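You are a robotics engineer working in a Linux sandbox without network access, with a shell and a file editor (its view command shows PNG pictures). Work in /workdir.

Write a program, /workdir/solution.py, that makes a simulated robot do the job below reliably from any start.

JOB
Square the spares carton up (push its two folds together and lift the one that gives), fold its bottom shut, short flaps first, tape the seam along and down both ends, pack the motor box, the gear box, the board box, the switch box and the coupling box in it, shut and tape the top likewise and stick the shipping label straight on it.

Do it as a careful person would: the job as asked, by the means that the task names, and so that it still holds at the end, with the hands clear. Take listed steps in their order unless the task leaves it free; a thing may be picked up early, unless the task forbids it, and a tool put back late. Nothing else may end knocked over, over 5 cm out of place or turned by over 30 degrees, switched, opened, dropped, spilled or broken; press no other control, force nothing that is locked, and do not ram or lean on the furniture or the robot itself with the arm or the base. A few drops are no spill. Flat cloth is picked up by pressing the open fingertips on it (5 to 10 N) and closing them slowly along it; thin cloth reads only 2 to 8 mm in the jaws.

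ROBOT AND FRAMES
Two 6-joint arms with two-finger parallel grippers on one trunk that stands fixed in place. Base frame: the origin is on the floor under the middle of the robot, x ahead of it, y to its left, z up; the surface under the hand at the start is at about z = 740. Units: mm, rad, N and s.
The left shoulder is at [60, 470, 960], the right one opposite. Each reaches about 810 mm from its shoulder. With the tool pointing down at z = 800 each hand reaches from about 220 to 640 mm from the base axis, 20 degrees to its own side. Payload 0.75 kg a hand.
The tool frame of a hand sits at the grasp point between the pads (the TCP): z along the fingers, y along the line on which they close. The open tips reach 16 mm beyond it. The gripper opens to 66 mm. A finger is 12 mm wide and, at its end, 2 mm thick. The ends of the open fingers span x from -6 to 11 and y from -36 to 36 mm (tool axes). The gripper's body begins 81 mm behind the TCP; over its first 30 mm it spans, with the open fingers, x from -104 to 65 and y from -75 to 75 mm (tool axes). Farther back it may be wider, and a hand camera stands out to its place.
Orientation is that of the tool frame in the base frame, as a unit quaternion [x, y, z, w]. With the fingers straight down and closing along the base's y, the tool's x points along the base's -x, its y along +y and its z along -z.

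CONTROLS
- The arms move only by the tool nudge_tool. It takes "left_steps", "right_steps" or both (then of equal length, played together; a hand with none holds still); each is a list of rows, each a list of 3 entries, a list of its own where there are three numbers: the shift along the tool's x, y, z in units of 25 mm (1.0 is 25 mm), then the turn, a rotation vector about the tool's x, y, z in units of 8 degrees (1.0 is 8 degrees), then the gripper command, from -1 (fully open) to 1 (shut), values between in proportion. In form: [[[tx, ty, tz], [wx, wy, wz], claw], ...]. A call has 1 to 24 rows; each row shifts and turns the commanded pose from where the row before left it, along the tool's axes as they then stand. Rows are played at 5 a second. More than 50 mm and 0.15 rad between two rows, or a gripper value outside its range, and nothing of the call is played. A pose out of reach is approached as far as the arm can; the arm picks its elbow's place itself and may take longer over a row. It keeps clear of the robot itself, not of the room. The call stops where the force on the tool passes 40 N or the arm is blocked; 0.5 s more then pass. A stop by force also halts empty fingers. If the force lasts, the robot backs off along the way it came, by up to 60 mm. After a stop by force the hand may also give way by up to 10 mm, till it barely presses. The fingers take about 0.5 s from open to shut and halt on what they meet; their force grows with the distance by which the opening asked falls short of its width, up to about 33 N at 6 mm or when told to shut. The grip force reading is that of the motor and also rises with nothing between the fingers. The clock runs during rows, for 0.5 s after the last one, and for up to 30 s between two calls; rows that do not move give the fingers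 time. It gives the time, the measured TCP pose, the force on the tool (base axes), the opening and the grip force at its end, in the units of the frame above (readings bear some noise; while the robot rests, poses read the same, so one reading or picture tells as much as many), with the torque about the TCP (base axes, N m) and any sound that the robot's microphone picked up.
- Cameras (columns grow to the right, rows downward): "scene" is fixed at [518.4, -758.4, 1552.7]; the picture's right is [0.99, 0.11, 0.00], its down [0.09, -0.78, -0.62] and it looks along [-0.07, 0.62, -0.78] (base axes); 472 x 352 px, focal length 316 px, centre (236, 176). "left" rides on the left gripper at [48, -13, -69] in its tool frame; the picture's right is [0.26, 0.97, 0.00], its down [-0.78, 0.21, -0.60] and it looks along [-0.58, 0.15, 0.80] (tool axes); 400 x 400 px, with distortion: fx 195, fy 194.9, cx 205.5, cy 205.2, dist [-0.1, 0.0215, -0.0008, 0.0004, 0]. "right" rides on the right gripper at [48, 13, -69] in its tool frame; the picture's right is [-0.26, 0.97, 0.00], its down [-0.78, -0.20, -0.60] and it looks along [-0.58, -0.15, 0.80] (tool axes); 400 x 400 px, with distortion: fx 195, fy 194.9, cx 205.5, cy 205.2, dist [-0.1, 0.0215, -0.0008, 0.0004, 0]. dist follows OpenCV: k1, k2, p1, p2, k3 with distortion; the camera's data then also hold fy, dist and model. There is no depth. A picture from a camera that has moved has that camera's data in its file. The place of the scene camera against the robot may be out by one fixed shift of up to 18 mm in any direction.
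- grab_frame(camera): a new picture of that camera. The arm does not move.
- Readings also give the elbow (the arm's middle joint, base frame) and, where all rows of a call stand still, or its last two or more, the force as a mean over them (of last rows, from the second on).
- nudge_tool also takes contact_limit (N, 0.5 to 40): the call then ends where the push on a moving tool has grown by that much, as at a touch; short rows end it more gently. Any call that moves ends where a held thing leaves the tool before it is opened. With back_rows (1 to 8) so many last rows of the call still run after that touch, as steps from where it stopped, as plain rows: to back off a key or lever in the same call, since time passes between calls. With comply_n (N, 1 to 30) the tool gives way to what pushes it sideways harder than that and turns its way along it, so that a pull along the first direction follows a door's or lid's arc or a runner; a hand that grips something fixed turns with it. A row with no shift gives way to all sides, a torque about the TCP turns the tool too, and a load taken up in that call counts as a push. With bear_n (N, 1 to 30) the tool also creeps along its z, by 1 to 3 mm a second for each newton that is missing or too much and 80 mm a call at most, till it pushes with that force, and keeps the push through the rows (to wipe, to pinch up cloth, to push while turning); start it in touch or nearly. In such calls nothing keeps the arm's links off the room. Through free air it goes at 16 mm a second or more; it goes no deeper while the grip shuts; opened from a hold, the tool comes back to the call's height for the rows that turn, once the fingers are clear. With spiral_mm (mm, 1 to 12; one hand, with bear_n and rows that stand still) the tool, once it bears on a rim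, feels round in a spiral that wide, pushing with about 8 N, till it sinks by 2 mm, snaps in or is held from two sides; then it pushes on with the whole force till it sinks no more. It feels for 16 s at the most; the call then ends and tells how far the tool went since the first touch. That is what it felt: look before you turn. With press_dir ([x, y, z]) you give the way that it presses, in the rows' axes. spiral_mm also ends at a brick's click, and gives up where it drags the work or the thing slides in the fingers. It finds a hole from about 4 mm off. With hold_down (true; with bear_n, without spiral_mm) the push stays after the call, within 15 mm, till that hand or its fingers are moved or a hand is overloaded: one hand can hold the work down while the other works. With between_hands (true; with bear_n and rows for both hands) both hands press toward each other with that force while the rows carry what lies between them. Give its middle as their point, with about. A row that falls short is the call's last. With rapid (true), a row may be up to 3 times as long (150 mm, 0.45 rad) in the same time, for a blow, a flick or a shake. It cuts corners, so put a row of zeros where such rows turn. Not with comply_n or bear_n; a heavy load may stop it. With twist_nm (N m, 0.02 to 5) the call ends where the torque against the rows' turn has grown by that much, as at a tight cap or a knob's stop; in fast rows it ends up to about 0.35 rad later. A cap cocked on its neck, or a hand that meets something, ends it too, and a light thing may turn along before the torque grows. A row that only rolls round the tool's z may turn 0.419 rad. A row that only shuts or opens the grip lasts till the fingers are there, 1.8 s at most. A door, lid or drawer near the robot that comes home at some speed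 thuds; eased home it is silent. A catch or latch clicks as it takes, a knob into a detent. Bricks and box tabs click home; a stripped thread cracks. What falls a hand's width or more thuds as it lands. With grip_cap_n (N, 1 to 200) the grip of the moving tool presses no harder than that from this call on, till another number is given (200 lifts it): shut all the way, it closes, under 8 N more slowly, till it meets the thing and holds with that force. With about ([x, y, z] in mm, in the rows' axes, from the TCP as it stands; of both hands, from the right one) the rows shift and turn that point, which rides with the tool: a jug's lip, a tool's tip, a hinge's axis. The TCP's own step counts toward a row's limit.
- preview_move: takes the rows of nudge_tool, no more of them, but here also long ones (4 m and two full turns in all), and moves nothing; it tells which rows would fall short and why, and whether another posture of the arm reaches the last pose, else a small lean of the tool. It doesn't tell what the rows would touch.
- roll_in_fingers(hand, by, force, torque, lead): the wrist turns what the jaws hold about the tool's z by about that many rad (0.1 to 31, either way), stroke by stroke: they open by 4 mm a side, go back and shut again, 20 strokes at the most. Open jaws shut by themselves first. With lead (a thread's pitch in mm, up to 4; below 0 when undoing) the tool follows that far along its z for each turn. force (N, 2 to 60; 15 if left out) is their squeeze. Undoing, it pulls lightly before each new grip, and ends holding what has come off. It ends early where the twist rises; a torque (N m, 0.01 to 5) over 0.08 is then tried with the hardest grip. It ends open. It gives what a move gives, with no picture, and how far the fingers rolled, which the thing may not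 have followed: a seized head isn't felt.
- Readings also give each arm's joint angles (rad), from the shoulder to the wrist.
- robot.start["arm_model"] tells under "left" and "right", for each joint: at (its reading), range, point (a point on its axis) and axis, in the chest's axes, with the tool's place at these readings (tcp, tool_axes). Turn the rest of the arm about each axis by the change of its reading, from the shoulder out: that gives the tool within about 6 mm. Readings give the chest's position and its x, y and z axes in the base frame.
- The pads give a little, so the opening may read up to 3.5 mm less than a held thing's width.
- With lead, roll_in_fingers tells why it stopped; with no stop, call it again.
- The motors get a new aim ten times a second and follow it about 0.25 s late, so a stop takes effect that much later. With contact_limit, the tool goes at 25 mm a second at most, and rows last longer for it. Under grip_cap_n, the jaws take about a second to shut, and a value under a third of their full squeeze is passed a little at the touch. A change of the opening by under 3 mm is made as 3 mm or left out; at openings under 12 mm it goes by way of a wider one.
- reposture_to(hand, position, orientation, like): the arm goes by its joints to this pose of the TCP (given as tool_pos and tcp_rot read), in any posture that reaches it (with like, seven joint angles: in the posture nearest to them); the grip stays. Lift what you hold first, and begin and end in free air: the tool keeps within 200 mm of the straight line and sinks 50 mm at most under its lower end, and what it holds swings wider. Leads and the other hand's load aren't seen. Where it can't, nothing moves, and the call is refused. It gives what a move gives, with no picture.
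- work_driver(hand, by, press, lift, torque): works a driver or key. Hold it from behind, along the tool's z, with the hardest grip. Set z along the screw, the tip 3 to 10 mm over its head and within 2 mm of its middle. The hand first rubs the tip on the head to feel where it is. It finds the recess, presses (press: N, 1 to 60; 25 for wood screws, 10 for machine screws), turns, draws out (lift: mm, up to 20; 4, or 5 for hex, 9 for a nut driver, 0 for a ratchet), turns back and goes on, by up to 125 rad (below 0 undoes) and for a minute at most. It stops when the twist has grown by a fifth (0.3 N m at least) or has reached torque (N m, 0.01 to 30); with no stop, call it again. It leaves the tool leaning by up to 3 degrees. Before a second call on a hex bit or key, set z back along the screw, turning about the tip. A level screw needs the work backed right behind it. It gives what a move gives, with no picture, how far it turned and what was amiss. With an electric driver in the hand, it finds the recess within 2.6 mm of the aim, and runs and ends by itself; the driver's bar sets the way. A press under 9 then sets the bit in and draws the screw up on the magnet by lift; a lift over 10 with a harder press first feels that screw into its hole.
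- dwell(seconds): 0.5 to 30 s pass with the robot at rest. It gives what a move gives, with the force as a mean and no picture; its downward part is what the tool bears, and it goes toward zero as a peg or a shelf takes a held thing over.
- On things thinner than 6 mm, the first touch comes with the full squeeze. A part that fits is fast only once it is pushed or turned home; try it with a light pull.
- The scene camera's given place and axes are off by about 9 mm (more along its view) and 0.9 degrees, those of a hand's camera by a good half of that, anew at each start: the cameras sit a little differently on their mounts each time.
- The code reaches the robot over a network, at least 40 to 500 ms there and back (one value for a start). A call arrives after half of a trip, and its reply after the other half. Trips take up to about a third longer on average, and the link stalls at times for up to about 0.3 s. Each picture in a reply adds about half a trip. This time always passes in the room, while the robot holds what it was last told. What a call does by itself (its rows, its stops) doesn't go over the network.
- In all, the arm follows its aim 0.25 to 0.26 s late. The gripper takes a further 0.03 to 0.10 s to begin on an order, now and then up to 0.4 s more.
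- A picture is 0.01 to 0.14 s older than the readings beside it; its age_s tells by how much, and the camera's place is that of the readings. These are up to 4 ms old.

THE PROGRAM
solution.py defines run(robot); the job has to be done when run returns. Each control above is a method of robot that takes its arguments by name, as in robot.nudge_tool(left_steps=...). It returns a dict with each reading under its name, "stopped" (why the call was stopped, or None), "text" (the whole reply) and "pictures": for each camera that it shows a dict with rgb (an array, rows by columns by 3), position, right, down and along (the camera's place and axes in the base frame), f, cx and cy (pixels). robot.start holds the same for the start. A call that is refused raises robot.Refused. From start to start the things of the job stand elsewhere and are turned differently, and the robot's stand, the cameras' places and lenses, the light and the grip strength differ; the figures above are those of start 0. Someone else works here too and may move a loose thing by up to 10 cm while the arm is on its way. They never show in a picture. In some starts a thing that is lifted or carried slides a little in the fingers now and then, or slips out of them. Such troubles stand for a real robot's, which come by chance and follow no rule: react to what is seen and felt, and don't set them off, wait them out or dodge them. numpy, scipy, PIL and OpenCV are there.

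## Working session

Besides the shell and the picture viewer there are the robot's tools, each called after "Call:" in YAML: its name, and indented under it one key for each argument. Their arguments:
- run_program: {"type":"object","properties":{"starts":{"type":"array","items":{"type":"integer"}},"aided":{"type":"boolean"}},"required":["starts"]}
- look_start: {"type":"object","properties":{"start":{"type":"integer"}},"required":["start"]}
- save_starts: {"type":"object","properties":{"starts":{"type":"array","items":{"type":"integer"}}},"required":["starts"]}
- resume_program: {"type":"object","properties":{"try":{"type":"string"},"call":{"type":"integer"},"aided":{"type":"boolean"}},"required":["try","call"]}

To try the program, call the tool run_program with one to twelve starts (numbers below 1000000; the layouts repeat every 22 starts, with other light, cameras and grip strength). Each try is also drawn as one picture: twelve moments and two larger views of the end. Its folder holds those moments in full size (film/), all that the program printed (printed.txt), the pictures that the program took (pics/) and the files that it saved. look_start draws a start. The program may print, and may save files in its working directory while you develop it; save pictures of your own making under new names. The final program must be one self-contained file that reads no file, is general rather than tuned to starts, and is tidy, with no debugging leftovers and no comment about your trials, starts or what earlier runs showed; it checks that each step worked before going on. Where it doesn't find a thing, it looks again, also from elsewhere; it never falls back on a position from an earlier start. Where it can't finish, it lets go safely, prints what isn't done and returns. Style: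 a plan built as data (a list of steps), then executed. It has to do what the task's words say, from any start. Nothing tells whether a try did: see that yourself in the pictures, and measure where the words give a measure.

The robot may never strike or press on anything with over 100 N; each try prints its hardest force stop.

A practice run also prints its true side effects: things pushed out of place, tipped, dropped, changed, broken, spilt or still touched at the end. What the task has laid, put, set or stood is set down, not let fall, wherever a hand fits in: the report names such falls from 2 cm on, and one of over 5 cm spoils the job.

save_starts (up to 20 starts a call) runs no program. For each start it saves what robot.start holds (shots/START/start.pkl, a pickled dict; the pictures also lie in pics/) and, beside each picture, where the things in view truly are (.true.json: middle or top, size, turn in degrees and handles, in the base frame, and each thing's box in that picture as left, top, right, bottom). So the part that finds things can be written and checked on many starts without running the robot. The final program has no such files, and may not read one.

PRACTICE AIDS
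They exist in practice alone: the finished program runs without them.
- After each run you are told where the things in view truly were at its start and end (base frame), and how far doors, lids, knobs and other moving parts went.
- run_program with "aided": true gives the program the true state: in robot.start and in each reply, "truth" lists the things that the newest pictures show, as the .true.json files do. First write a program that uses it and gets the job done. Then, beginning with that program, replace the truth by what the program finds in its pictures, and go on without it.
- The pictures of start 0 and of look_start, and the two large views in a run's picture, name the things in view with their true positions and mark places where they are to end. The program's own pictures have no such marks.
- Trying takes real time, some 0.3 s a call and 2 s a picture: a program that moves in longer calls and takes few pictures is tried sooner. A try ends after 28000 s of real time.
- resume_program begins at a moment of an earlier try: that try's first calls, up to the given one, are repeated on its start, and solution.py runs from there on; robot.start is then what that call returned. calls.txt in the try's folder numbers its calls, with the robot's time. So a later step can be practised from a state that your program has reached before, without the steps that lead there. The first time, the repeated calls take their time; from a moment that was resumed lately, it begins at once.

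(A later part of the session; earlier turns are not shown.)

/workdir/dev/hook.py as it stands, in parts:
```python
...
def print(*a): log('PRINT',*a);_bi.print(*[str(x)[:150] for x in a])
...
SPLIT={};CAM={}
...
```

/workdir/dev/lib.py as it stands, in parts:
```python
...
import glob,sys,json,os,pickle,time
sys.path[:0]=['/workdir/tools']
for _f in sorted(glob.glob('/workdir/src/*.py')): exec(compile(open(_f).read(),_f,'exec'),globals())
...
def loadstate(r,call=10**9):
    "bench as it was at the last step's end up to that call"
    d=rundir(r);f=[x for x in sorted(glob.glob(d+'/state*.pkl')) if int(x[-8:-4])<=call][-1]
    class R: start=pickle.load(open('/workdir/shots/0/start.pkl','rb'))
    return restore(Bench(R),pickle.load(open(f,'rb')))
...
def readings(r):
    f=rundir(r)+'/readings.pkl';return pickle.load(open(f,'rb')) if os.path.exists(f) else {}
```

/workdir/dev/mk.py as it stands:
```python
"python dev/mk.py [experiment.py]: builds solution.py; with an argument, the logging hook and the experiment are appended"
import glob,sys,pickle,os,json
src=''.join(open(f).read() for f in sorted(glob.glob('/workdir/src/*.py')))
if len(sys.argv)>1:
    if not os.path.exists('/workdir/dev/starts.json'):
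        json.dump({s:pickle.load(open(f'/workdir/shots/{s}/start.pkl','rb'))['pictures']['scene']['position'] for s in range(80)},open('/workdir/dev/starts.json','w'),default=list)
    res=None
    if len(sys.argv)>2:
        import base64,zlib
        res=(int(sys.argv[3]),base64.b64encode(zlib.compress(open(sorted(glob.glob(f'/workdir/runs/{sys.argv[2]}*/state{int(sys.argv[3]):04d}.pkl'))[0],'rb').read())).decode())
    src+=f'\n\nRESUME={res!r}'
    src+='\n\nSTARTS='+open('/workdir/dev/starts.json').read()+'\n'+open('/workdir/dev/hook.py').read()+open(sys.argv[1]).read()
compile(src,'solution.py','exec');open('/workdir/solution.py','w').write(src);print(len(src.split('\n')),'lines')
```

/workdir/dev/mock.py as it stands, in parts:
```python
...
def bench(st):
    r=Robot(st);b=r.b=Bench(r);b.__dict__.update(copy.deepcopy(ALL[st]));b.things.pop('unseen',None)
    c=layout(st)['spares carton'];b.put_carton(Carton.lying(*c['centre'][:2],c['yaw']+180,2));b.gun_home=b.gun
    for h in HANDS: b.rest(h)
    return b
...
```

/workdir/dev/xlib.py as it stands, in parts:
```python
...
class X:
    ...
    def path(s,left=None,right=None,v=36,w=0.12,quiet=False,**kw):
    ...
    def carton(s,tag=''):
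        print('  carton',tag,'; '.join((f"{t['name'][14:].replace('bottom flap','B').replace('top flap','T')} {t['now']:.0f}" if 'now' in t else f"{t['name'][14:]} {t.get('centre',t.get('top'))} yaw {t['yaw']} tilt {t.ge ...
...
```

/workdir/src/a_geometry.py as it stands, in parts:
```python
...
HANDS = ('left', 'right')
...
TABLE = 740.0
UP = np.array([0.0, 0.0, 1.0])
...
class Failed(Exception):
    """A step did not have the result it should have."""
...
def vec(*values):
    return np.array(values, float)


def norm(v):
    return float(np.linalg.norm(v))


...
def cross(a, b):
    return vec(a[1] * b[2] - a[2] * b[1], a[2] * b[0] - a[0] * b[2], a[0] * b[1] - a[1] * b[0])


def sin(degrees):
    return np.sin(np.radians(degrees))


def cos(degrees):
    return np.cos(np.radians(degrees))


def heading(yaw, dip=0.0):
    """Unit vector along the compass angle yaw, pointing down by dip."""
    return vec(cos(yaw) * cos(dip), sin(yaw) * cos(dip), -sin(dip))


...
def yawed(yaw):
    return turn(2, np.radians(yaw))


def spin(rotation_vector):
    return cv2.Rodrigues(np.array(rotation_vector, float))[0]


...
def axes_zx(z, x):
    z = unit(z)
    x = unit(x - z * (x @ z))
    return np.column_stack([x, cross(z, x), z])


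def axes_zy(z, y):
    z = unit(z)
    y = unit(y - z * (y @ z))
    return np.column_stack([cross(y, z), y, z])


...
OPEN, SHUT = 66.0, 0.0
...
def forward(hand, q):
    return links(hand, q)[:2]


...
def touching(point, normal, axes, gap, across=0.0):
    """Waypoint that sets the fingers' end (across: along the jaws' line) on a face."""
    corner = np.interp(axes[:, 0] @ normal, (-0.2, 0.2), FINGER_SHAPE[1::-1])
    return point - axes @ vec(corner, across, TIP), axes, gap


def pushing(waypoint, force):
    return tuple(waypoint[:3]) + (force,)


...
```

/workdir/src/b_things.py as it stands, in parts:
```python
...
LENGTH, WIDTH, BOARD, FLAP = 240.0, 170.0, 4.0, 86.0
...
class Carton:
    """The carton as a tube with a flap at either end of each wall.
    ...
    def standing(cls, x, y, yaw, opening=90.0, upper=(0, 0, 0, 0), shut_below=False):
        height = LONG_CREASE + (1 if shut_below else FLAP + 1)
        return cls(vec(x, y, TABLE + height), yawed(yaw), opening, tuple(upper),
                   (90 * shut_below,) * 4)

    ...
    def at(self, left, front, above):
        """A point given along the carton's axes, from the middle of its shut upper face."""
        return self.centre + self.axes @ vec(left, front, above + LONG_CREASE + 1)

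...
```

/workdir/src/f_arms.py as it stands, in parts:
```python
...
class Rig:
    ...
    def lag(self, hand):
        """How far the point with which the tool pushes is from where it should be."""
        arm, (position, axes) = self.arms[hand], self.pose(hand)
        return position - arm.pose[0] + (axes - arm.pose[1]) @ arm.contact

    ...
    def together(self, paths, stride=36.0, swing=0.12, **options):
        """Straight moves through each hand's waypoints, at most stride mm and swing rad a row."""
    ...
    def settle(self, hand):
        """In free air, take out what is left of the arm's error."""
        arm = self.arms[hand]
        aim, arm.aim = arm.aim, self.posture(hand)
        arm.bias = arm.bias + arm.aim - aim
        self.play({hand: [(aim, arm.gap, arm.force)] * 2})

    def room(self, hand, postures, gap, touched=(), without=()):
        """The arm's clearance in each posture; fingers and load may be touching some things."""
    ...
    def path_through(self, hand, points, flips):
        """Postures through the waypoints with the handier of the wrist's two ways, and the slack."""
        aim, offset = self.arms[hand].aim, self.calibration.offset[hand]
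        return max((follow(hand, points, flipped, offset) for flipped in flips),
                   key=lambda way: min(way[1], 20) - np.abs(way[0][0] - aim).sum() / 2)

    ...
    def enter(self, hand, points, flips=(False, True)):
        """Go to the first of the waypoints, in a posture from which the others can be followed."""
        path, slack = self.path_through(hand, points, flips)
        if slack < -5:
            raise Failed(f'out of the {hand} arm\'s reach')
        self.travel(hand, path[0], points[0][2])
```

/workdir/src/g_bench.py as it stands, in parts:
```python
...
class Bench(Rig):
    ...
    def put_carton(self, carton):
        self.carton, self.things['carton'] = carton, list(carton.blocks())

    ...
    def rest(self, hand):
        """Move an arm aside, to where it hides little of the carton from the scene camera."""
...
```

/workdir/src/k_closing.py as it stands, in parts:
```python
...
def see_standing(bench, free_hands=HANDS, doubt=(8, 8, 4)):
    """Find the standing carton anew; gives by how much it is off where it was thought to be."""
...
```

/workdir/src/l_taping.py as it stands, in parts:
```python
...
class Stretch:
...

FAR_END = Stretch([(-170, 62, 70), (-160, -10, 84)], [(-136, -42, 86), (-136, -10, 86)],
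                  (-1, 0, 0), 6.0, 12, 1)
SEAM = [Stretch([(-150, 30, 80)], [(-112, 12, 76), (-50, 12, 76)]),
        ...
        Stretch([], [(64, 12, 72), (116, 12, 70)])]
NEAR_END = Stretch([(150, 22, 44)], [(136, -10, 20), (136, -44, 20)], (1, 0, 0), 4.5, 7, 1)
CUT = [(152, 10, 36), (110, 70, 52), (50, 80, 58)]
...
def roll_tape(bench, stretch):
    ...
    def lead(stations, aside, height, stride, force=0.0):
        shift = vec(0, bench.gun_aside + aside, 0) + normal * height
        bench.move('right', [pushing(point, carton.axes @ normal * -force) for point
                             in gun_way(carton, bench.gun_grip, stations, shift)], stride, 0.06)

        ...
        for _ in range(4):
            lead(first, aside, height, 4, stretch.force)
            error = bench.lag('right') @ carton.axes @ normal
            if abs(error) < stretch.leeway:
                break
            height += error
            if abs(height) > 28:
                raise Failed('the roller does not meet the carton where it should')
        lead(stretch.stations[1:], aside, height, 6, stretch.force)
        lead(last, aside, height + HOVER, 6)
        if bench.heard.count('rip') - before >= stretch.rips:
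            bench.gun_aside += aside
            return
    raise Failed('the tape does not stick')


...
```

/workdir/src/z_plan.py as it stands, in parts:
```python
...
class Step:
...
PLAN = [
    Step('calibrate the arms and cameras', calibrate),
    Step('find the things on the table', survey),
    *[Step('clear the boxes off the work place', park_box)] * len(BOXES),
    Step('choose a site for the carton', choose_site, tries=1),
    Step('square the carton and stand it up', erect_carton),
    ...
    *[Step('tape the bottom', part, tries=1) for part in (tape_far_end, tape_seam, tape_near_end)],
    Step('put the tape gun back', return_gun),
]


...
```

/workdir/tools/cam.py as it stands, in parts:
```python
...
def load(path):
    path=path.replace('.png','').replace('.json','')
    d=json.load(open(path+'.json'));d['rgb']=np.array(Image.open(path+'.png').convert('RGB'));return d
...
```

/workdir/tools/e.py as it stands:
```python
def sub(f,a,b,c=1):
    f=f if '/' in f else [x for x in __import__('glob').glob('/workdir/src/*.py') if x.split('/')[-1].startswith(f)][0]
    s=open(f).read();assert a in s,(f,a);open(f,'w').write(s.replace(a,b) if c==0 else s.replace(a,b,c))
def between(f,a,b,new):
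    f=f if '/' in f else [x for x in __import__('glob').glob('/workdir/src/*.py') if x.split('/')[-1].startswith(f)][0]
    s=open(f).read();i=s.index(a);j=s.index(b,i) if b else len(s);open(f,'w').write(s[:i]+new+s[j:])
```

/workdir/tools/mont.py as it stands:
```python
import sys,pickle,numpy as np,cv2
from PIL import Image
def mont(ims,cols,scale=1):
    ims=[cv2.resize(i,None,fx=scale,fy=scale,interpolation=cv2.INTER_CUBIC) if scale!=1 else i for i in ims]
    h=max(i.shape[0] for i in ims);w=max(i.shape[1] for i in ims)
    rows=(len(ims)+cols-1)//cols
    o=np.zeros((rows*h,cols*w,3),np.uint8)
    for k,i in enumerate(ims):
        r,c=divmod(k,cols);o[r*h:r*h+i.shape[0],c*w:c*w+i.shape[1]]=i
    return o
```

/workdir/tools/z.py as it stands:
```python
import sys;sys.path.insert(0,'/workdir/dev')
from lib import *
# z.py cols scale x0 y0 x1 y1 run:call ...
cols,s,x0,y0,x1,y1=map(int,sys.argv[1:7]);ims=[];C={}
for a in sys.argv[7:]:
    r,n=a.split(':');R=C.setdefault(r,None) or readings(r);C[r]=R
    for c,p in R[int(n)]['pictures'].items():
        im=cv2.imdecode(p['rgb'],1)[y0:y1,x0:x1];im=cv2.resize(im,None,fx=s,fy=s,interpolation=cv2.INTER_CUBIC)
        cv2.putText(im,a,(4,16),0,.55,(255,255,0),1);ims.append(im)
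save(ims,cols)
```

View /workdir/v/a.png

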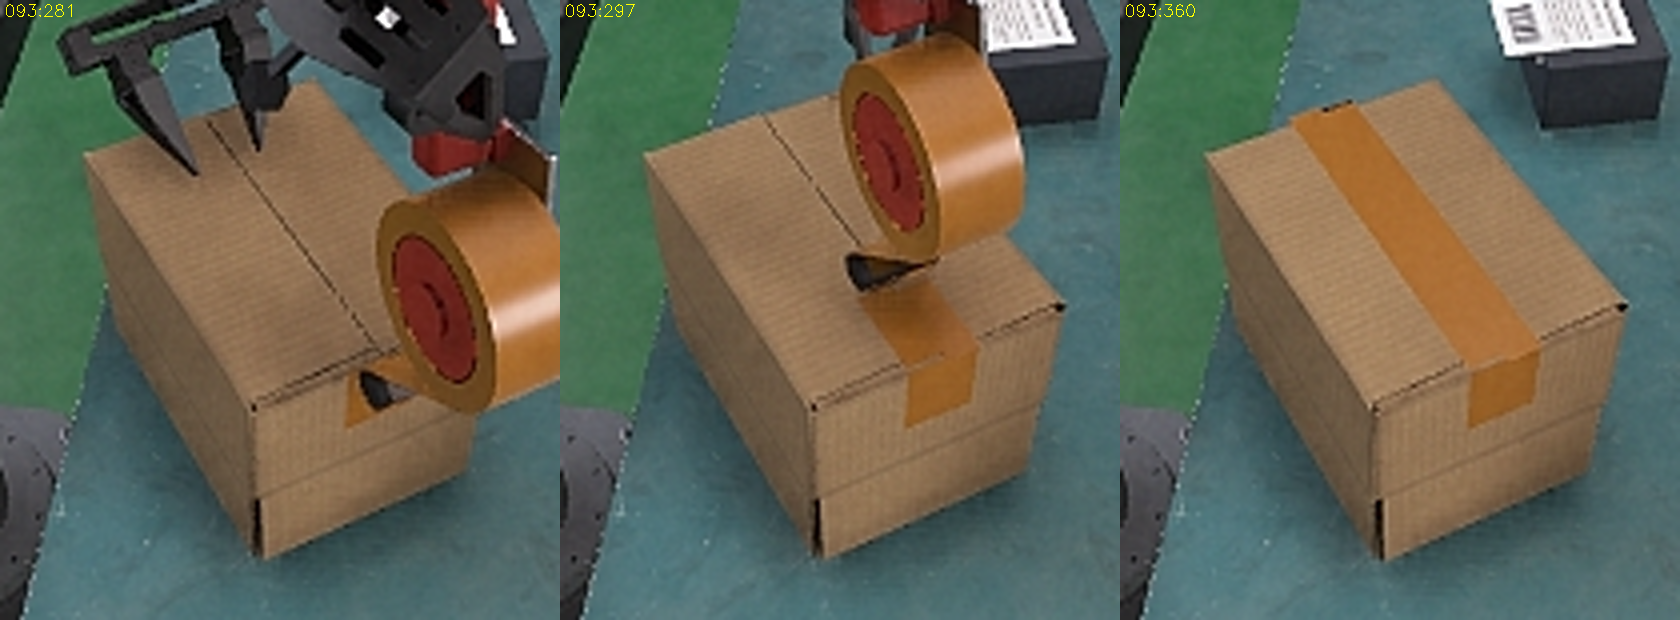

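View /workdir/runs/093_start0/film.png

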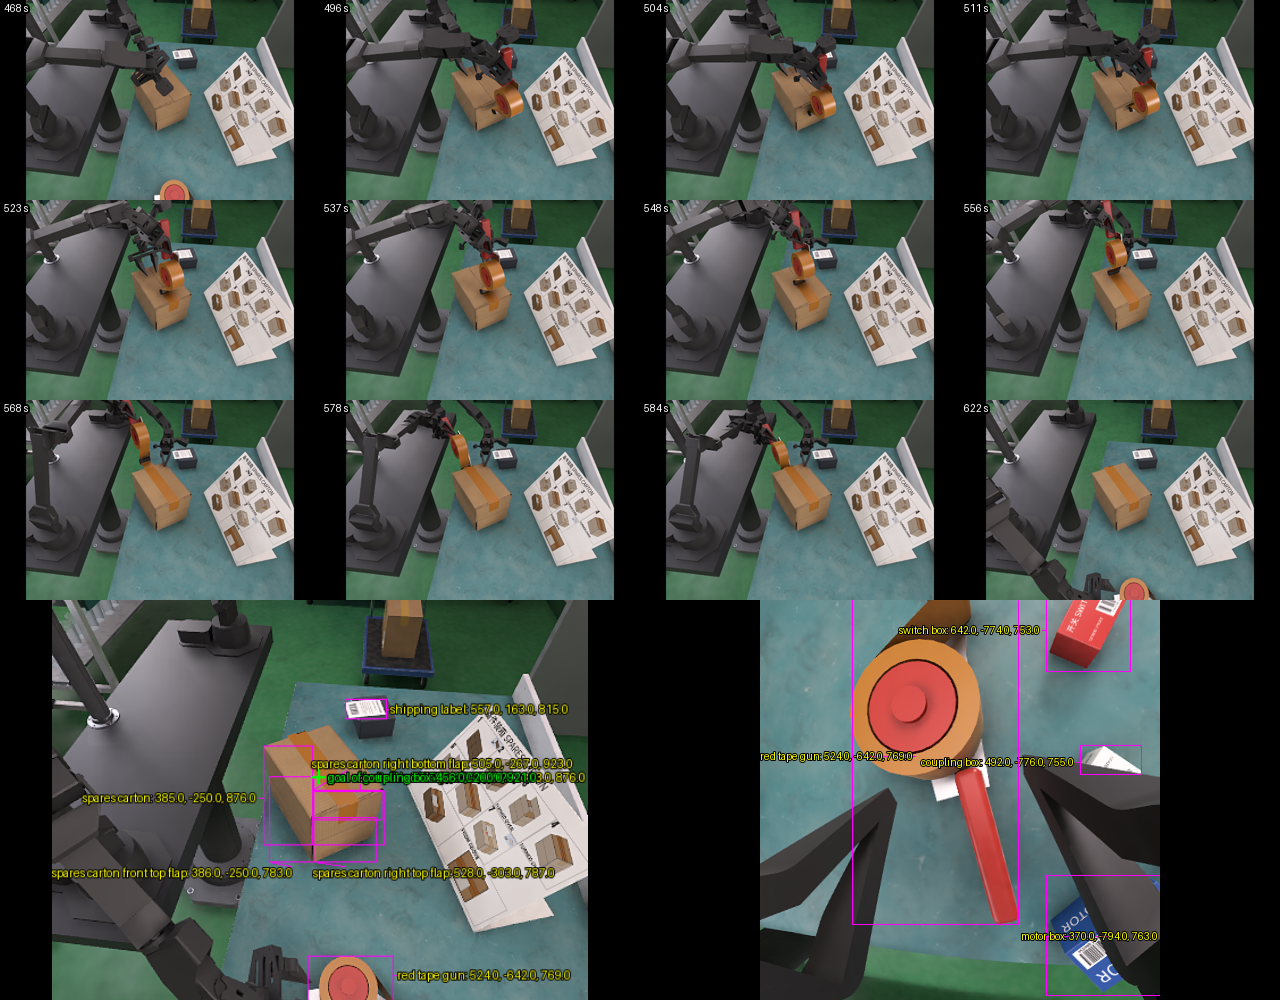

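```bash
cd /workdir && cat > src/m_flip.py <<'E'


# -------------------------------------------- steps: turning the carton over

TURNING_AXIS, TURNING_HEIGHT, SQUEEZE = -74.0, 170.0, 10.0


def turning_ways(carton, site, sense):
    """Each hand's waypoints to squeeze the carton by its short walls and roll it onto the site.

    The left hand's two fingertips turn it; the right hand's shut ones are the pivot.
    """
    start = carton.at(0, 0, TURNING_AXIS)
    end = vec(*site[:2], TABLE - TURNING_AXIS)

    def grips(share, rise, clear, force):
        middle = start + (end - start) * share
        middle[2] += rise * (TABLE + TURNING_HEIGHT - middle[2])
        yaw = carton.yaw + (site[2] - carton.yaw) * share
        left, front, _ = yawed(yaw).T
        jaws = spin(left * sense * np.radians(180 * share)) @ front
        dip = 22 * cos(180 * share)
        turner = axes_zy(-left * cos(dip) - cross(left, jaws) * sin(dip), jaws)
        pivot = axes_zx(heading(yaw - 20, 40), -UP)
        reach = left * (LENGTH / 2 + BOARD + clear)
        return (pushing(touching(middle + reach, left, turner, 60), -left * force),
                pushing(touching(middle - reach, -left, pivot, SHUT), left * force))

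    stages = [grips(0, 0, 45, 0), grips(0, 0, 5, 0), grips(0, 0, 0, SQUEEZE)]
    stages += [grips(share, 1, 0, SQUEEZE) for share in np.linspace(0, 1, 13)]
    stages += [grips(1, 0, 0, SQUEEZE), grips(1, 0, 5, 0), grips(1, 0, 45, 0)]
    return dict(zip(HANDS, map(list, zip(*stages))))
E
cat > /tmp/t41.py <<'E'
import sys;sys.path.insert(0,'/workdir/dev')
from lib import *
b=loadstate('093');c=b.carton;print(c,b.site,list(b.things))
for sense in(1,-1):
  W=turning_ways(c,b.site,sense)
  for h in HANDS:
   for f in (False,True):
    qq,s=b.path_through(h,W[h],(f,));r=b.room(h,qq,W[h][0][2],without=['arm','carton'])
    print(sense,h,f,'slack %.0f room %.0f at %d/%d'%(s,r.min(),r.argmin(),len(r)),qq[0].round(2).tolist(),qq[len(qq)//2].round(2).tolist(),qq[-1].round(2).tolist())
print(W['left'][0][1],W['right'][0][1])
E
python /tmp/t41.py
```

```text
Carton(centre=array([ 460.9, -202. ,  877.5]), axes=array([[-0.6, -0.8,  0. ],
       [ 0.8, -0.6,  0. ],
       [ 0. ,  0. ,  1. ]]), opening=90.0, upper=(90, 90, 90, 90), lower=(0, 0, 0, 0)) [ 452.6 -194.1  119.6] ['table', 'platform', 'carton', 'leaflet', 'gun', 'feeder', 'motor box', 'gear box', 'board box', 'switch box', 'coupling box']
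1 left False slack -1080 room 47 at 34/37 [-1.1, 0.64, 1.84, 2.89, 0.53, 0.17] [-1.08, 0.73, 1.71, 2.98, 0.87, -1.6] [-1.02, 0.72, 1.86, -3.09, 0.62, 3.11]
1 left True slack -1027 room 47 at 34/37 [-1.1, 0.64, 1.84, -0.25, -0.53, -2.97] [-1.08, 0.73, 1.71, -0.16, -0.87, 1.54] [-1.02, 0.72, 1.86, 0.05, -0.62, -0.03]
1 right False slack 57 room 54 at 0/25 [-0.06, 0.86, 1.12, 0.82, 1.54, -2.08] [0.01, 0.61, 1.38, 0.86, 1.44, -2.02] [-0.07, 0.81, 1.37, 0.87, 1.35, -2.18]
1 right True slack 57 room 54 at 0/25 [-0.06, 0.86, 1.12, -2.33, -1.54, 1.06] [0.01, 0.61, 1.38, -2.28, -1.44, 1.12] [-0.07, 0.81, 1.37, -2.27, -1.35, 0.96]
-1 left False slack -1077 room 47 at 36/37 [-1.1, 0.64, 1.84, 2.89, 0.53, 0.17] [-1.02, 0.73, 1.72, -3.09, 0.87, 1.67] [-1.02, 0.72, 1.86, -3.09, 0.62, 3.11]
-1 left True slack 8 room 47 at 36/37 [-1.1, 0.64, 1.84, -0.25, -0.53, -2.97] [-1.02, 0.73, 1.72, 0.05, -0.87, -1.47] [-1.02, 0.72, 1.86, 0.05, -0.62, -0.03]
-1 right False slack 57 room 54 at 0/25 [-0.06, 0.86, 1.12, 0.82, 1.54, -2.08] [0.01, 0.61, 1.38, 0.86, 1.44, -2.02] [-0.07, 0.81, 1.37, 0.87, 1.35, -2.18]
-1 right True slack 57 room 54 at 0/25 [-0.06, 0.86, 1.12, -2.33, -1.54, 1.06] [0.01, 0.61, 1.38, -2.28, -1.44, 1.12] [-0.07, 0.81, 1.37, -2.27, -1.35, 0.96]
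[[ 0.2 -0.8  0.5]
 [-0.3 -0.6 -0.8]
 [ 0.9 -0.  -0.4]] [[ 0.2 -1.  -0.2]
 [-0.6 -0.3  0.7]
 [-0.8  0.  -0.6]]
```

```bash
cd /workdir && python - <<'E'
import sys;sys.path.insert(0,'/workdir/tools')
from e import *
sub('m_','def turning_ways(carton, site, sense):','def turning_ways(carton, site):')
sub('m_','spin(left * sense * np.radians(180 * share))','spin(left * -np.radians(15 + 180 * share))')
open('/workdir/src/m_flip.py','a').write('''

def turn_carton_over(bench):
    for hand in HANDS:
        bench.rest(hand)
    see_standing(bench)
    for hand, way in turning_ways(bench.carton, bench.site).items():
        bench.enter(hand, way)
        bench.settle(hand)
    if see_standing(bench, ()) > 20:
        raise Failed('the carton has been moved')
    ways = turning_ways(bench.carton, bench.site)

    def go(stages, stride):
        bench.together({hand: way[stages] for hand, way in ways.items()}, stride, 0.08)

    go(np.s_[:2], 10)
    go(np.s_[2:3], 5)
    if max(norm(bench.lag(hand)) for hand in HANDS) > 16:
        raise Failed('the hands do not meet the carton as they should')
    go(np.s_[3:4], 7)
    go(np.s_[4:-3], 12)
    go(np.s_[-3:-2], 6)
    go(np.s_[-2:], 6)
    bench.put_carton(Carton.standing(*bench.site, shut_below=True))
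    for hand in HANDS:
        bench.rest(hand)
    see_standing(bench)
''')
sub('z_',"    Step('put the tape gun back', return_gun),\n","    Step('put the tape gun back', return_gun),\n    Step('turn the carton over', turn_carton_over),\n")
sub('l_',"[(-136, -42, 86), (-136, -10, 86)],\n                  (-1, 0, 0), 6.0, 12, 1)","[(-136, -46, 86), (-136, -4, 86)],\n                  (-1, 0, 0), 6.0, 14)")
sub('l_',"[(136, -10, 20), (136, -44, 20)], (1, 0, 0), 4.5, 7, 1)","[(136, -2, 20), (136, -42, 20)], (1, 0, 0), 4.5, 10)")
sub('l_',"lead(stretch.stations[1:], aside, height, 6, stretch.force)","lead(stretch.stations[1:], aside, height, 4, stretch.force)")
E
cat > dev/x8.py <<'E'
SPLIT.update(go=2)
def back_off(b): pass
PLAN[:]=[Step('t',turn_carton_over,tries=1)]
E
python dev/mk.py dev/x8.py 093 358
```

```text
2493 lines
```

Call:
resume_program:
  try: "093_start0"
  call: 358
  aided: true

```text
start 0: the program ran to its end; ended at 668 s after 28 calls; force stops 1, the hardest at 40 N; side effects: sc carton right is still touched; sc carton left bottom is still touched; sc carton is still touched; picture: runs/094_start0/film.png
truly, at the start (base frame, mm): spares carton middle [420.0, -255.0, 742.0], turned -71.0 degrees; motor box middle [376.0, -40.0, 763.0], turned -94.0 degrees; spares carton inside top [378.0, -269.0, 828.0], turned -71.0 degrees; gear box middle [441.0, 102.0, 756.0], turned 21.0 degrees; board box middle [501.0, -26.0, 751.0], turned -78.0 degrees; switch box middle [379.0, 196.0, 753.0], turned 48.0 degrees; coupling box middle [593.0, -156.0, 755.0], turned 106.0 degrees; shipping label middle [557.0, 163.0, 815.0], turned -75.0 degrees; spares carton left bottom flap middle [323.0, -251.0, 749.0], turned to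 0.0 degrees (shut 90.0, open 0.0); spares carton left wall middle [408.0, -221.0, 749.0], turned to 2.0 degrees (shut 90.0, open 0.0); spares carton front bottom flap middle [331.0, -286.0, 742.0], turned to 0.0 degrees (shut 90.0, open 0.0); spares carton left top flap middle [493.0, -192.0, 749.0], turned to 0.0 degrees (shut 90.0, open 0.0); spares carton front top flap middle [508.0, -223.0, 742.0], turned to 0.0 degrees (shut 90.0, open 0.0); spares carton back bottom flap middle [388.0, -446.0, 752.0], turned to 0.0 degrees (shut 90.0, open 0.0); spares carton back wall middle [476.0, -415.0, 752.0], turned to 178.0 degrees (shut 90.0, open 0.0); label feeder middle [582.0, 169.0, 777.0], turned -75.0 degrees
truly, at the end (base frame, mm): spares carton middle [427.0, -216.0, 869.0], turned -59.0 degrees; motor box middle [370.0, -794.0, 763.0], turned 134.0 degrees; spares carton inside top [490.0, -178.0, 932.0], turned -59.0 degrees; board box middle [369.0, -915.0, 751.0], turned -145.0 degrees; shipping label middle [557.0, 163.0, 815.0], turned -75.0 degrees; spares carton right wall middle [564.0, -280.0, 889.0], turned to 87.7 degrees (shut 90.0, open 0.0); spares carton left bottom flap middle [450.0, -115.0, 934.0], turned to 89.8 degrees (shut 90.0, open 0.0); spares carton left wall middle [439.0, -71.0, 889.0], turned to 87.7 degrees (shut 90.0, open 0.0); spares carton right bottom flap middle [533.0, -248.0, 935.0], turned to 89.8 degrees (shut 90.0, open 0.0); spares carton right top flap middle [581.0, -268.0, 802.0], turned to 1.3 degrees (shut 90.0, open 0.0); spares carton front bottom flap middle [453.0, -201.0, 928.0], turned to 90.0 degrees (shut 90.0, open 0.0); spares carton left top flap middle [456.0, -59.0, 802.0], turned to -1.3 degrees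 (shut 90.0, open 0.0); spares carton front top flap middle [452.0, -201.0, 780.0], turned to 9.8 degrees (shut 90.0, open 0.0); spares carton back bottom flap middle [529.0, -163.0, 949.0], turned to 90.0 degrees (shut 90.0, open 0.0); red tape gun middle [524.0, -642.0, 769.0], turned 14.0 degrees; leaflet middle [848.0, -249.0, 873.0], turned -72.0 degrees
truly, parts that move: spares carton left bottom flap turns from 90 (shut) to 0 (open) degrees: 0 at the start, 0 to 90 on the way, 89.8 at the end; spares carton left wall turns from 90 (shut) to 0 (open) degrees: 2 at the start, 2 to 87.8 on the way, 87.7 at the end; spares carton front bottom flap turns from 90 (shut) to 0 (open) degrees: 0 at the start, 0 to 90.3 on the way, 90 at the end; spares carton left top flap turns from 90 (shut) to 0 (open) degrees: 0 at the start, -1.3 to 0 on the way, -1.3 at the end; spares carton front top flap turns from 90 (shut) to 0 (open) degrees: 0 at the start, -6.1 to 9.8 on the way, 9.8 at the end; spares carton back bottom flap turns from 90 (shut) to 0 (open) degrees: 0 at the start, 0 to 90.3 on the way, 90 at the end; spares carton back wall turns from 90 (shut) to 0 (open) degrees: 178 at the start, 92.3 to 178 on the way, 92.3 at the end; spares carton right bottom flap turns from 90 (shut) to 0 (open) degrees: 90 at the start, 89.8 to 90 on the way, 89.8 at the end
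trouble in "t": stopped in row 9 (left hand): the force on the tool passed its limit at 40 N (the readings are from after the stop); the commanded pos
not done: t
```

```bash
cd /workdir && dev/p 094 200 | head -60
```

```text
/workdir/runs/094_start0
START -1
resumed; lags [array([-1.5,  1.7, -3.7]), array([ 1.3, -1.2, -1.2])]
== t () call 358 t621
  #360 see [ 460.9 -202.   125.    90. ] -> [ 461.2 -201.3  125.2   89.9] front [ 390.  -251.4  877.5] | truth  [385, -250, 876] y-55.0 t90; backB 90; frontB 90; rightB 90; rightW 88
#364 t635 settle:1170 turn_carton_over:2257 | l lag(1,0,0) r0 g59.9 F(0,0,0) est(-4,7,4) rd7
#366 t640 settle:1170 turn_carton_over:2257 | r lag(1,1,-1) r0 g0.0 F(0,0,0) est(0,-1,0) rd16
  #367 see [ 461.2 -201.3  125.2   90. ] -> [ 461.4 -203.2  125.2   90.1] front [ 390.4 -253.4  877.5] | truth  [385, -250, 876] y-55.0 t90; backB 90; frontB 90; leftB 90; leftW 88; rightB 90; rightW 
#368 t643 go:2263 | l lag(-1,1,2) r0 g59.9 F(0,0,0) est(-1,2,0) rd11 | r lag(3,0,-2) r0 g0.0 F(0,0,0) est(0,-1,1) rd16
    snap 369:  [385, -250, 876] y-55.0 t90; backB 90; frontB 90; leftB 90; leftW 88; rightB 90; rightW 88
#370 t645 go:2263 | l lag(0,2,1) r0 g59.9 F(6,-8,0) est(4,-6,0) rd26 | r lag(-1,-1,-1) r1 g0.0 F(-6,8,0) est(-5,8,-1) rd20
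    snap 371:  [387, -255, 876] y-53.0 t90; backB 90; frontB 90; leftB 90; leftW 88; rightB 90; rightW 88
#372 t648 go:2263 | l lag(3,1,4) r1 g59.9 F(6,-8,0) est(0,2,1) rd7 | r lag(0,-1,-1) r1 g0.0 F(-6,8,0) est(-4,9,-2) rd11
    snap 373:  [388, -256, 876] y-52.0 t90; backB 90; frontB 90; leftB 90; leftW 88; rightW 88
#374 t651 go:2263 | l lag(-9,-6,9) r1 g59.9 F(6,-8,0) est(5,-3,-1) rd9 | r lag(-2,0,0) r1 g0.0 F(-6,8,0) est(-3,9,-2) rd22
    snap 375:  [395, -252, 877] y-48.0 t90; backB 90; frontB 90; leftB 90; leftW 88; rightB 90; rightW 88
#376 t654 go:2263 | l lag(-19,-13,15) r3 g59.1 F(5,-8,0) est(11,-9,-3) rd12 | r lag(0,1,1) r1 g0.0 F(-5,8,0) est(-2,9,-2) rd24
    snap 377:  [396, -250, 878] y-48.0 t90; backB 90; frontB 90; leftB 90; leftW 88; rightB 90; rightW 88
#378 t656 go:2263 | l lag(-24,-14,10) r3 g59.1 F(5,-8,0) est(10,-7,-2) rd8 | r lag(1,-1,0) r1 g0.0 F(-5,8,0) est(-4,9,-1) rd23
    snap 379:  [397, -245, 876] y-50.0 t90; backB 90; frontB 90; frontT -2; leftB 90; leftW 88; rightB 90; rightW 88
#380 t659 go:2263 | l lag(1,1,4) r1 g59.9 F(5,-9,0) est(4,-7,-1) rd10 | r lag(-3,0,0) r1 g0.0 F(-5,9,0) est(-2,9,-2) rd20
    snap 381:  [397, -223, 877] y-63.0 t90; backB 90; frontB 90; leftB 90; leftW 88; rightB 90; rightW 88
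#382 t662 go:2263 | l lag(-4,-4,16) r3 g61.3 F(5,-9,0) est(6,-8,-4) rd16 | r lag(-1,-2,-1) r1 g0.0 F(-5,9,0) est(-2,10,-1) rd21
    snap 383: backB 90; backW 92; frontB 90; leftB 90; leftW 88; rightB 90; rightW 88
#384 t665 go:2263 | l lag(-1,-6,24) r3 g59.9 F(5,-9,0) est(7,-11,-5) rd12 | r lag(-2,0,1) r1 g0.0 F(-5,9,0) est(-2,9,-2) rd20
    snap 385:  [431, -205, 874] y-59.0 t77; backB 90; frontB 90; leftB 90; leftW 88; rightB 90; rightW 88
#386 STOP ['go:2263', 'turn_carton_over:2271'] stopped in row 9 (left hand): the force on the tool passed its limit at 40 N (th [-0.7  0.1 -0.8] [ 6.9 -0.5 -4.7]
PRINT trouble in "t": stopped in row 9 (left hand): the force on the tool passed its limit at 40 N (the readings are from after the stop); the commanded pose is now the measured one
   cpu 1 site [ 452.6 -194.1  119.6]
MARK 386
PRINT not done: t
```

```bash
cd /workdir && python tools/z.py 3 3 130 60 340 260 094:369 094:371 094:373 094:375 094:381 094:385
```

```text
(no output)
```

View /workdir/v/a.png

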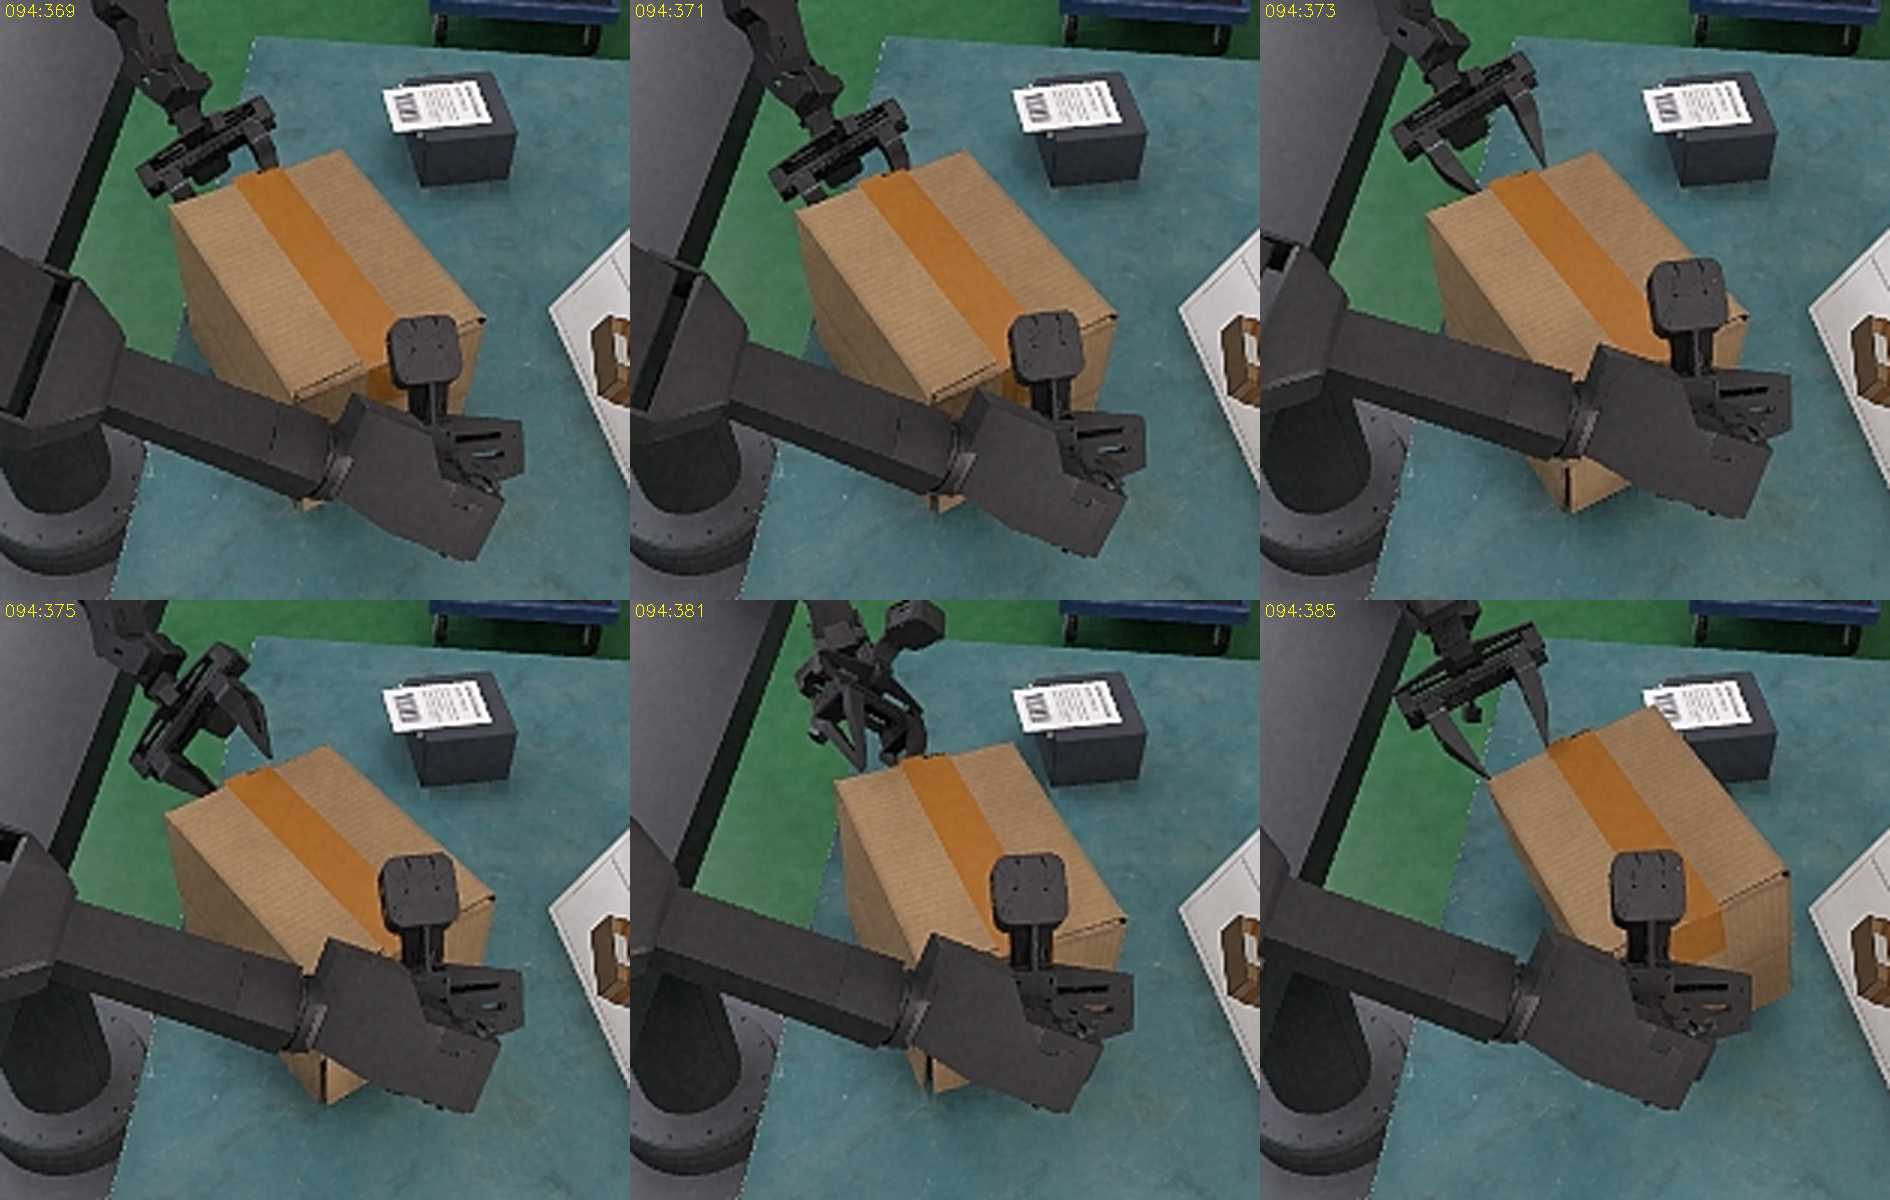

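```bash
cd /workdir && python - <<'E'
import sys;sys.path.insert(0,'/workdir/dev')
from lib import *
M=pickle.load(open('runs/094_start0/moves.pkl','rb'));b=loadstate('094');A=yawed(125)
R=readings('094')
for m in M:
    if m['n']>=362 and m['n']<=378 and m['cmds']:
        h=m['hand'];c=m['cmds'][-1];d=(forward(h,c)[0]-forward(h,m['after'])[0])@A
        p,ax=forward(h,m['after']+m['offset']);tip=(p+ax@vec(0,0,16)-vec(456,-200,928))@A
        print(m['n'],h[0],'cmd-meas',d,'dq',((c-m['after'])*1000).round().tolist(),'bias',(m['bias']*1000).round().tolist(),'felt',vec(*m['felt'])@A,'tip',tip)
print(R[372]['text'][:600])
E
```

```text
362 l cmd-meas [-5.8 -0.4 13. ] dq [-1.0, -8.0, -16.0, -1.0, -13.0, -9.0] bias [0.0, 0.0, 0.0, 0.0, 0.0, 0.0] felt [9.9 0.  4.2] tip [172.  -67.9 -32.8]
363 l cmd-meas [-4.4  2.8 13.1] dq [-6.0, -13.0, -10.0, -6.0, -11.0, -4.0] bias [0.0, 0.0, 0.0, 0.0, 0.0, 0.0] felt [ 9.2 -1.5  4.5] tip [167.1  -4.2 -81.8]
364 l cmd-meas [-1.2  3.2 16.2] dq [-7.0, -27.0, 5.0, -1.0, -12.0, -3.0] bias [1.0, 4.0, -5.0, 6.0, 8.0, -1.0] felt [-6.3  0.6 -2. ] tip [166.9  -6.  -80.9]
365 r cmd-meas [-2.  -5.4  8.6] dq [2.0, -1.0, -28.0, 7.0, 8.0, -1.0] bias [0.0, 0.0, 0.0, 0.0, 0.0, 0.0] felt [ 9.1 12.1  2.4] tip [-171.9   -3.7  -72.2]
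366 r cmd-meas [-4.1 -2.7  9.5] dq [-4.0, -10.0, -15.0, 5.0, 4.0, 3.0] bias [3.0, -9.0, 11.0, 2.0, -5.0, -4.0] felt [10.3 12.1  2.1] tip [-173.6   -5.4  -75.2]
368 l cmd-meas [-6.1 -2.9 11.8] dq [4.0, -6.0, -19.0, -9.0, -3.0, 12.0] bias [1.0, 4.0, -5.0, 6.0, 8.0, -1.0] felt [10.3 -1.3  3.3] tip [127.7  -3.9 -78. ]
368 r cmd-meas [ 0.1 -2.4 19.4] dq [0.0, -43.0, 11.0, 11.0, -2.0, -8.0] bias [3.0, -9.0, 11.0, 2.0, -5.0, -4.0] felt [ -9.1 -12.4  -4.4] tip [-137.    -5.2  -76.5]
370 l cmd-meas [-11.6  -7.3  25.6] dq [12.0, -16.0, -34.0, -2.0, -11.0, 6.0] bias [1.0, 4.0, -5.0, 6.0, 8.0, -1.0] felt [25.6 -3.6  4.9] tip [123.1  -5.  -79.2]
370 r cmd-meas [ 35.4 -10.6  19.1] dq [68.0, -30.0, 1.0, 24.0, 23.0, 5.0] bias [3.0, -9.0, 11.0, 2.0, -5.0, -4.0] felt [-17.8  -8.5  -3.9] tip [-130.8   -1.2  -75.1]
372 l cmd-meas [-5.6 -6.5 33.5] dq [10.0, -40.0, -17.0, -6.0, -4.0, 10.0] bias [1.0, 4.0, -5.0, 6.0, 8.0, -1.0] felt [ 1.8  0.7 -6.7] tip [120.8  -6.7 -21.6]
372 r cmd-meas [ 35.6 -10.4  24.1] dq [70.0, -41.0, -3.0, 19.0, 16.0, 6.0] bias [3.0, -9.0, 11.0, 2.0, -5.0, -4.0] felt [-10.    0.9  -5.1] tip [-132.1   -2.3  -20.5]
374 l cmd-meas [ -3.2 -10.5   7.4] dq [16.0, -4.0, -9.0, 1.0, -9.0, 17.0] bias [1.0, 4.0, -5.0, 6.0, 8.0, -1.0] felt [6.4 1.5 5.4] tip [123.5   1.2 -14.5]
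374 r cmd-meas [34.5 -8.9 18.9] dq [65.0, -35.0, 7.0, 24.0, 11.0, 2.0] bias [3.0, -9.0, 11.0, 2.0, -5.0, -4.0] felt [-18.6 -12.   -1.4] tip [-127.7    0.9  -19.2]
376 l cmd-meas [ -2.8 -26.9   0.3] dq [43.0, -0.0, -2.0, 2.0, 3.0, 13.0] bias [1.0, 4.0, -5.0, 6.0, 8.0, -1.0] felt [8.9 3.8 7.9] tip [124.3  10.1  -4.8]
376 r cmd-meas [34.4 -7.6 17.8] dq [64.0, -39.0, 17.0, 23.0, 6.0, -1.0] bias [3.0, -9.0, 11.0, 2.0, -5.0, -4.0] felt [-20.6 -11.6  -1.7] tip [-125.7    2.   -18.2]
378 l cmd-meas [ -4.6 -30.8  21. ] dq [47.0, -32.0, -6.0, -6.0, 9.0, 11.0] bias [1.0, 4.0, -5.0, 6.0, 8.0, -1.0] felt [ 6.1  5.2 -2.2] tip [126.6  16.7  -6.9]
378 r cmd-meas [35.9 -7.6 18.7] dq [66.0, -36.0, 11.0, 25.0, 17.0, 4.0] bias [3.0, -9.0, 11.0, 2.0, -5.0, -4.0] felt [-20.2 -11.5  -2. ] tip [-125.6    4.4  -19.4]
time: 647.8
left_tool_pos: [384.4, -82.5, 915.5]
left_tcp_rot: [0.704, -0.42, 0.55, 0.16]
left_contact_force: [-1.6, 1.1, -6.7]
left_torque: [-0.11, -0.09, -0.03]
left_finger_gap: 59.9
left_grasp_force: 0.2
left_joint angles: [1.127, 0.621, 0.0, 1.614, 0.778, -0.412, 2.258]
left_elbow: [155.8, 268.0, 1168.9]
right_tool_pos: [536.4, -321.7, 921.4]
right_tcp_rot: [0.718, -0.541, -0.35, -0.262]
right_contact_force: [5.0, -8.7, -5.1]
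right_torque: [-0.09, -0.31, -0.18]
right_finger_gap: 0.0
right_grasp_force: 25.8
right_joint angles: [-0.005, 0.703, 0.0, 1.229, 0.855, 1.562, -2.026]
right_elbow: [
```

```bash
cd /workdir && grep -n "slide\|fold_back" runs/085_start0/log.txt | cut -c1-170 | head -20; cat src/j_erect.py | sed -n 95,205p
```

```text
35:#199 t415 fold_back_flap:1991 | r lag(2,-1,2) r0 g59.9 F(0,0,0) est(0,1,-1) rd4
37:#201 t417 fold_back_flap:1991 | r lag(6,0,11) r2 g60.8 F(0,0,-6) est(-3,0,-12) rd22
39:#203 t418 fold_back_flap:1991 | r lag(0,-1,-6) r1 g36.7 F(0,0,-6) est(0,0,-3) rd11
41:#205 t420 fold_back_flap:1993 | l lag(2,1,8) r1 g65.5 F(0,0,-7) est(3,-5,-10) rd19
43:#207 t423 fold_back_flap:1993 | l lag(2,1,6) r1 g61.9 F(-2,-1,-8) est(0,-3,-9) rd23
45:#209 t426 fold_back_flap:1993 | l lag(0,-2,7) r1 g50.7 F(-5,-3,-10) est(-6,-2,-12) rd25
47:#211 t428 fold_back_flap:1993 | l lag(-1,-3,6) r1 g36.7 F(-7,-4,-11) est(-8,-2,-12) rd31
49:#213 t430 fold_back_flap:1993 | l lag(1,-1,3) r1 g33.9 F(-6,-4,-11) est(-9,1,-12) rd17
51:#215 t433 fold_back_flap:1993 | l lag(2,0,5) r1 g52.4 F(-5,-3,-9) est(-4,-4,-11) rd12
53:#217 t435 fold_back_flap:1993 | l lag(3,4,8) r1 g62.4 F(-3,-2,-8) est(0,-8,-12) rd10
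55:#219 t437 fold_back_flap:1993 | l lag(3,5,-4) r1 g54.0 F(-2,-1,-7) est(0,-6,-7) rd17
57:#221 t439 slide:1143 | l lag(4,5,-1) r1 g12.6 F(-2,-1,-5) est(0,-5,-6) rd18
59:#223 t441 fold_back_flap:1995 | l lag(1,3,-2) r1 g0.0 F(0,0,-13) est(2,-4,-13) rd20
61:#225 t442 fold_back_flap:2001 | r lag(2,1,-5) r1 g60.5 F(0,0,-6) est(-1,-1,-2) rd11
63:#227 t444 fold_back_flap:2001 | r lag(2,0,0) r0 g60.2 F(0,0,0) est(0,0,1) rd6
65:#229 t446 fold_back_flap:2001 | r lag(2,1,2) r0 g60.2 F(0,0,0) est(-1,0,-1) rd6
        place = vec(*(middle + heading(yaw) * WIDTH / 2)[:2], yaw)
        track.append((place, middle + yawed(yaw) @ contact, heading(yaw + 90 * side)))
        middle, yaw = middle + yawed(yaw + rate * 5) @ force * 10, yaw + rate * 10
    return track


def pushing_way(track, roll):
    way = [(point + outward * 5 + UP * TIP, axes_zy(-UP, outward * roll), SHUT, -outward)
           for _, point, outward in track]
    before, after = shifted(way[0][:3], track[0][2] * 12), shifted(way[-1][:3], track[-1][2] * 10)
    return [shifted(before, UP * 70), before] + way + [after, shifted(after, UP * 70)]


def squaring_place(bench):
    """The nearest place where both hands can work on the flat carton."""
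    places = np.array(list(itertools.product(range(340, 521, 20), range(-300, -99, 20),
                                             range(80, 126, 9))), float)
    distances = np.linalg.norm((places - lying_place(bench.carton)) * (1, 1, 3), axis=1)
    for margin, place in itertools.product((12, 6, 3), places[np.argsort(distances)]):
        if erecting_ease(bench, Carton.lying(*place, FLAT_OPENING), margin) > margin:
            return place
    raise Failed('no place to square the carton')


def plan_push(bench, goal):
    """The hand, its waypoints and the carton's new place for the push that ends nearest to goal."""
    start, obstacles = lying_place(bench.carton), bench.loose(['carton'])
    least = min(room_between(bench.carton.blocks(), obstacles), 12) - 4
    tracks = [push_track(start, *push, 180) for push in itertools.product(
        range(4), np.linspace(-0.8, 0.8, 9), (0, -14, 14, -28, 28))]
    tracks = [track[:end] for track in tracks for end in range(2, len(track) + 1)]
    for track in sorted(tracks, key=lambda track: norm((track[-1][0] - goal) * (1, 1, 3)))[:400]:
        for hand, roll in itertools.product(HANDS[::-1], (1, -1)):
            way = pushing_way(track, roll)
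            if (bench.ease(hand, way, ['table'], ('arm', 'carton'), UPRIGHT) > 4
                    and all(room_between(Carton.lying(*place, FLAT_OPENING).blocks(), obstacles)
                            > least for place, _, _ in track[::-3])):
                return hand, way, track[-1][0]
    raise Failed('no way to push the flat carton')


def slide_carton(bench):
    """Push the flat carton to where both hands can work on it."""
    see_lying(bench)
    for _ in range(7):
        if erecting_ease(bench, bench.carton, 2) > 2:
            return
        hand, way, place = plan_push(bench, squaring_place(bench))
        bench.make_way(hand, way)
        bench.enter(hand, way, UPRIGHT)
        if see_lying(bench, ()) < 8:
            bench.move(hand, way[1:], 16)
            bench.put_carton(Carton.lying(*place, FLAT_OPENING))
            see_lying(bench, doubt=(14, 14, 6, 2))
    raise Failed('the flat carton does not slide to where it can be squared')


def square_carton(bench):
    """Push the two folds together and lift the right one till the walls stand square."""
    slide_carton(bench)
    for hand, way in squaring_ways(bench.carton).items():
        bench.make_way(hand, way)
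        bench.enter(hand, way)
    if see_lying(bench, ()) > 25:
        raise Failed('the carton has been moved')
    ways = squaring_ways(bench.carton)
    bench.together({hand: way[1:2] for hand, way in ways.items()}, 15)
    bench.together({hand: way[2:5] for hand, way in ways.items()}, 4)
    bench.together({hand: way[5:6] for hand, way in ways.items()}, 4)
    if bench.lag('right') @ bench.carton.axes[:, 0] > 28:
        raise Failed('the finger slid off the fold')
    bench.together({hand: way[6:8] for hand, way in ways.items()}, 8)
    if bench.lag('right') @ bench.carton.axes[:, 0] < -18:
        raise Failed('the fold did not rise')
    bench.together({hand: way[8:] for hand, way in ways.items()}, 8)
    left = bench.carton.axes[:, 0]
    bench.put_carton(Carton.lying(*lying_place(bench.carton), 90))
    bench.shift('left', left * 30 + UP * 30, 12)
    bench.shift('left', left * 30 + UP * 70)
    see_lying(bench, (), (10, 10, 6, 8))
    if abs(bench.carton.opening - 90) > 15:
        raise Failed('the carton is not square')


def pinch_flap(bench, hand, grip):
    bench.move(hand, [grip], 15)
    bench.grip(hand, SHUT)
    if not 1 < bench.gap(hand) < 6.5:
        raise Failed('the fingers did not get the flap')


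def stand_carton(bench):
    """Take the squared tube by a flap and stand it on the site, its bottom flaps up."""
    way, left = standing_way(bench, bench.carton)[0], bench.carton.axes[:, 0]
    bench.enter('left', way)
    pinch_flap(bench, 'left', way[1])
    bench.shift('right', UP * 20 - left * 35)
    bench.shift('right', UP * 40 - left * 50)
    bench.rest('right')
    bench.move('left', way[2:-1], 20, 0.08)
    bench.move('left', [pushing(way[-1], -UP * 2)], 6)
    bench.put_carton(Carton.standing(*bench.site).opened(58))
    if bench.gap('left') < 1:
        raise Slipped('the carton is gone from the fingers')
    bench.move('left', [drawn_back(way[-1], 0, OPEN)] * 2 + [drawn_back(way[-1], 90, OPEN)], 15)
    see_standing(bench)


def erect_carton(bench):
    square_carton(bench)
    stand_carton(bench)
```

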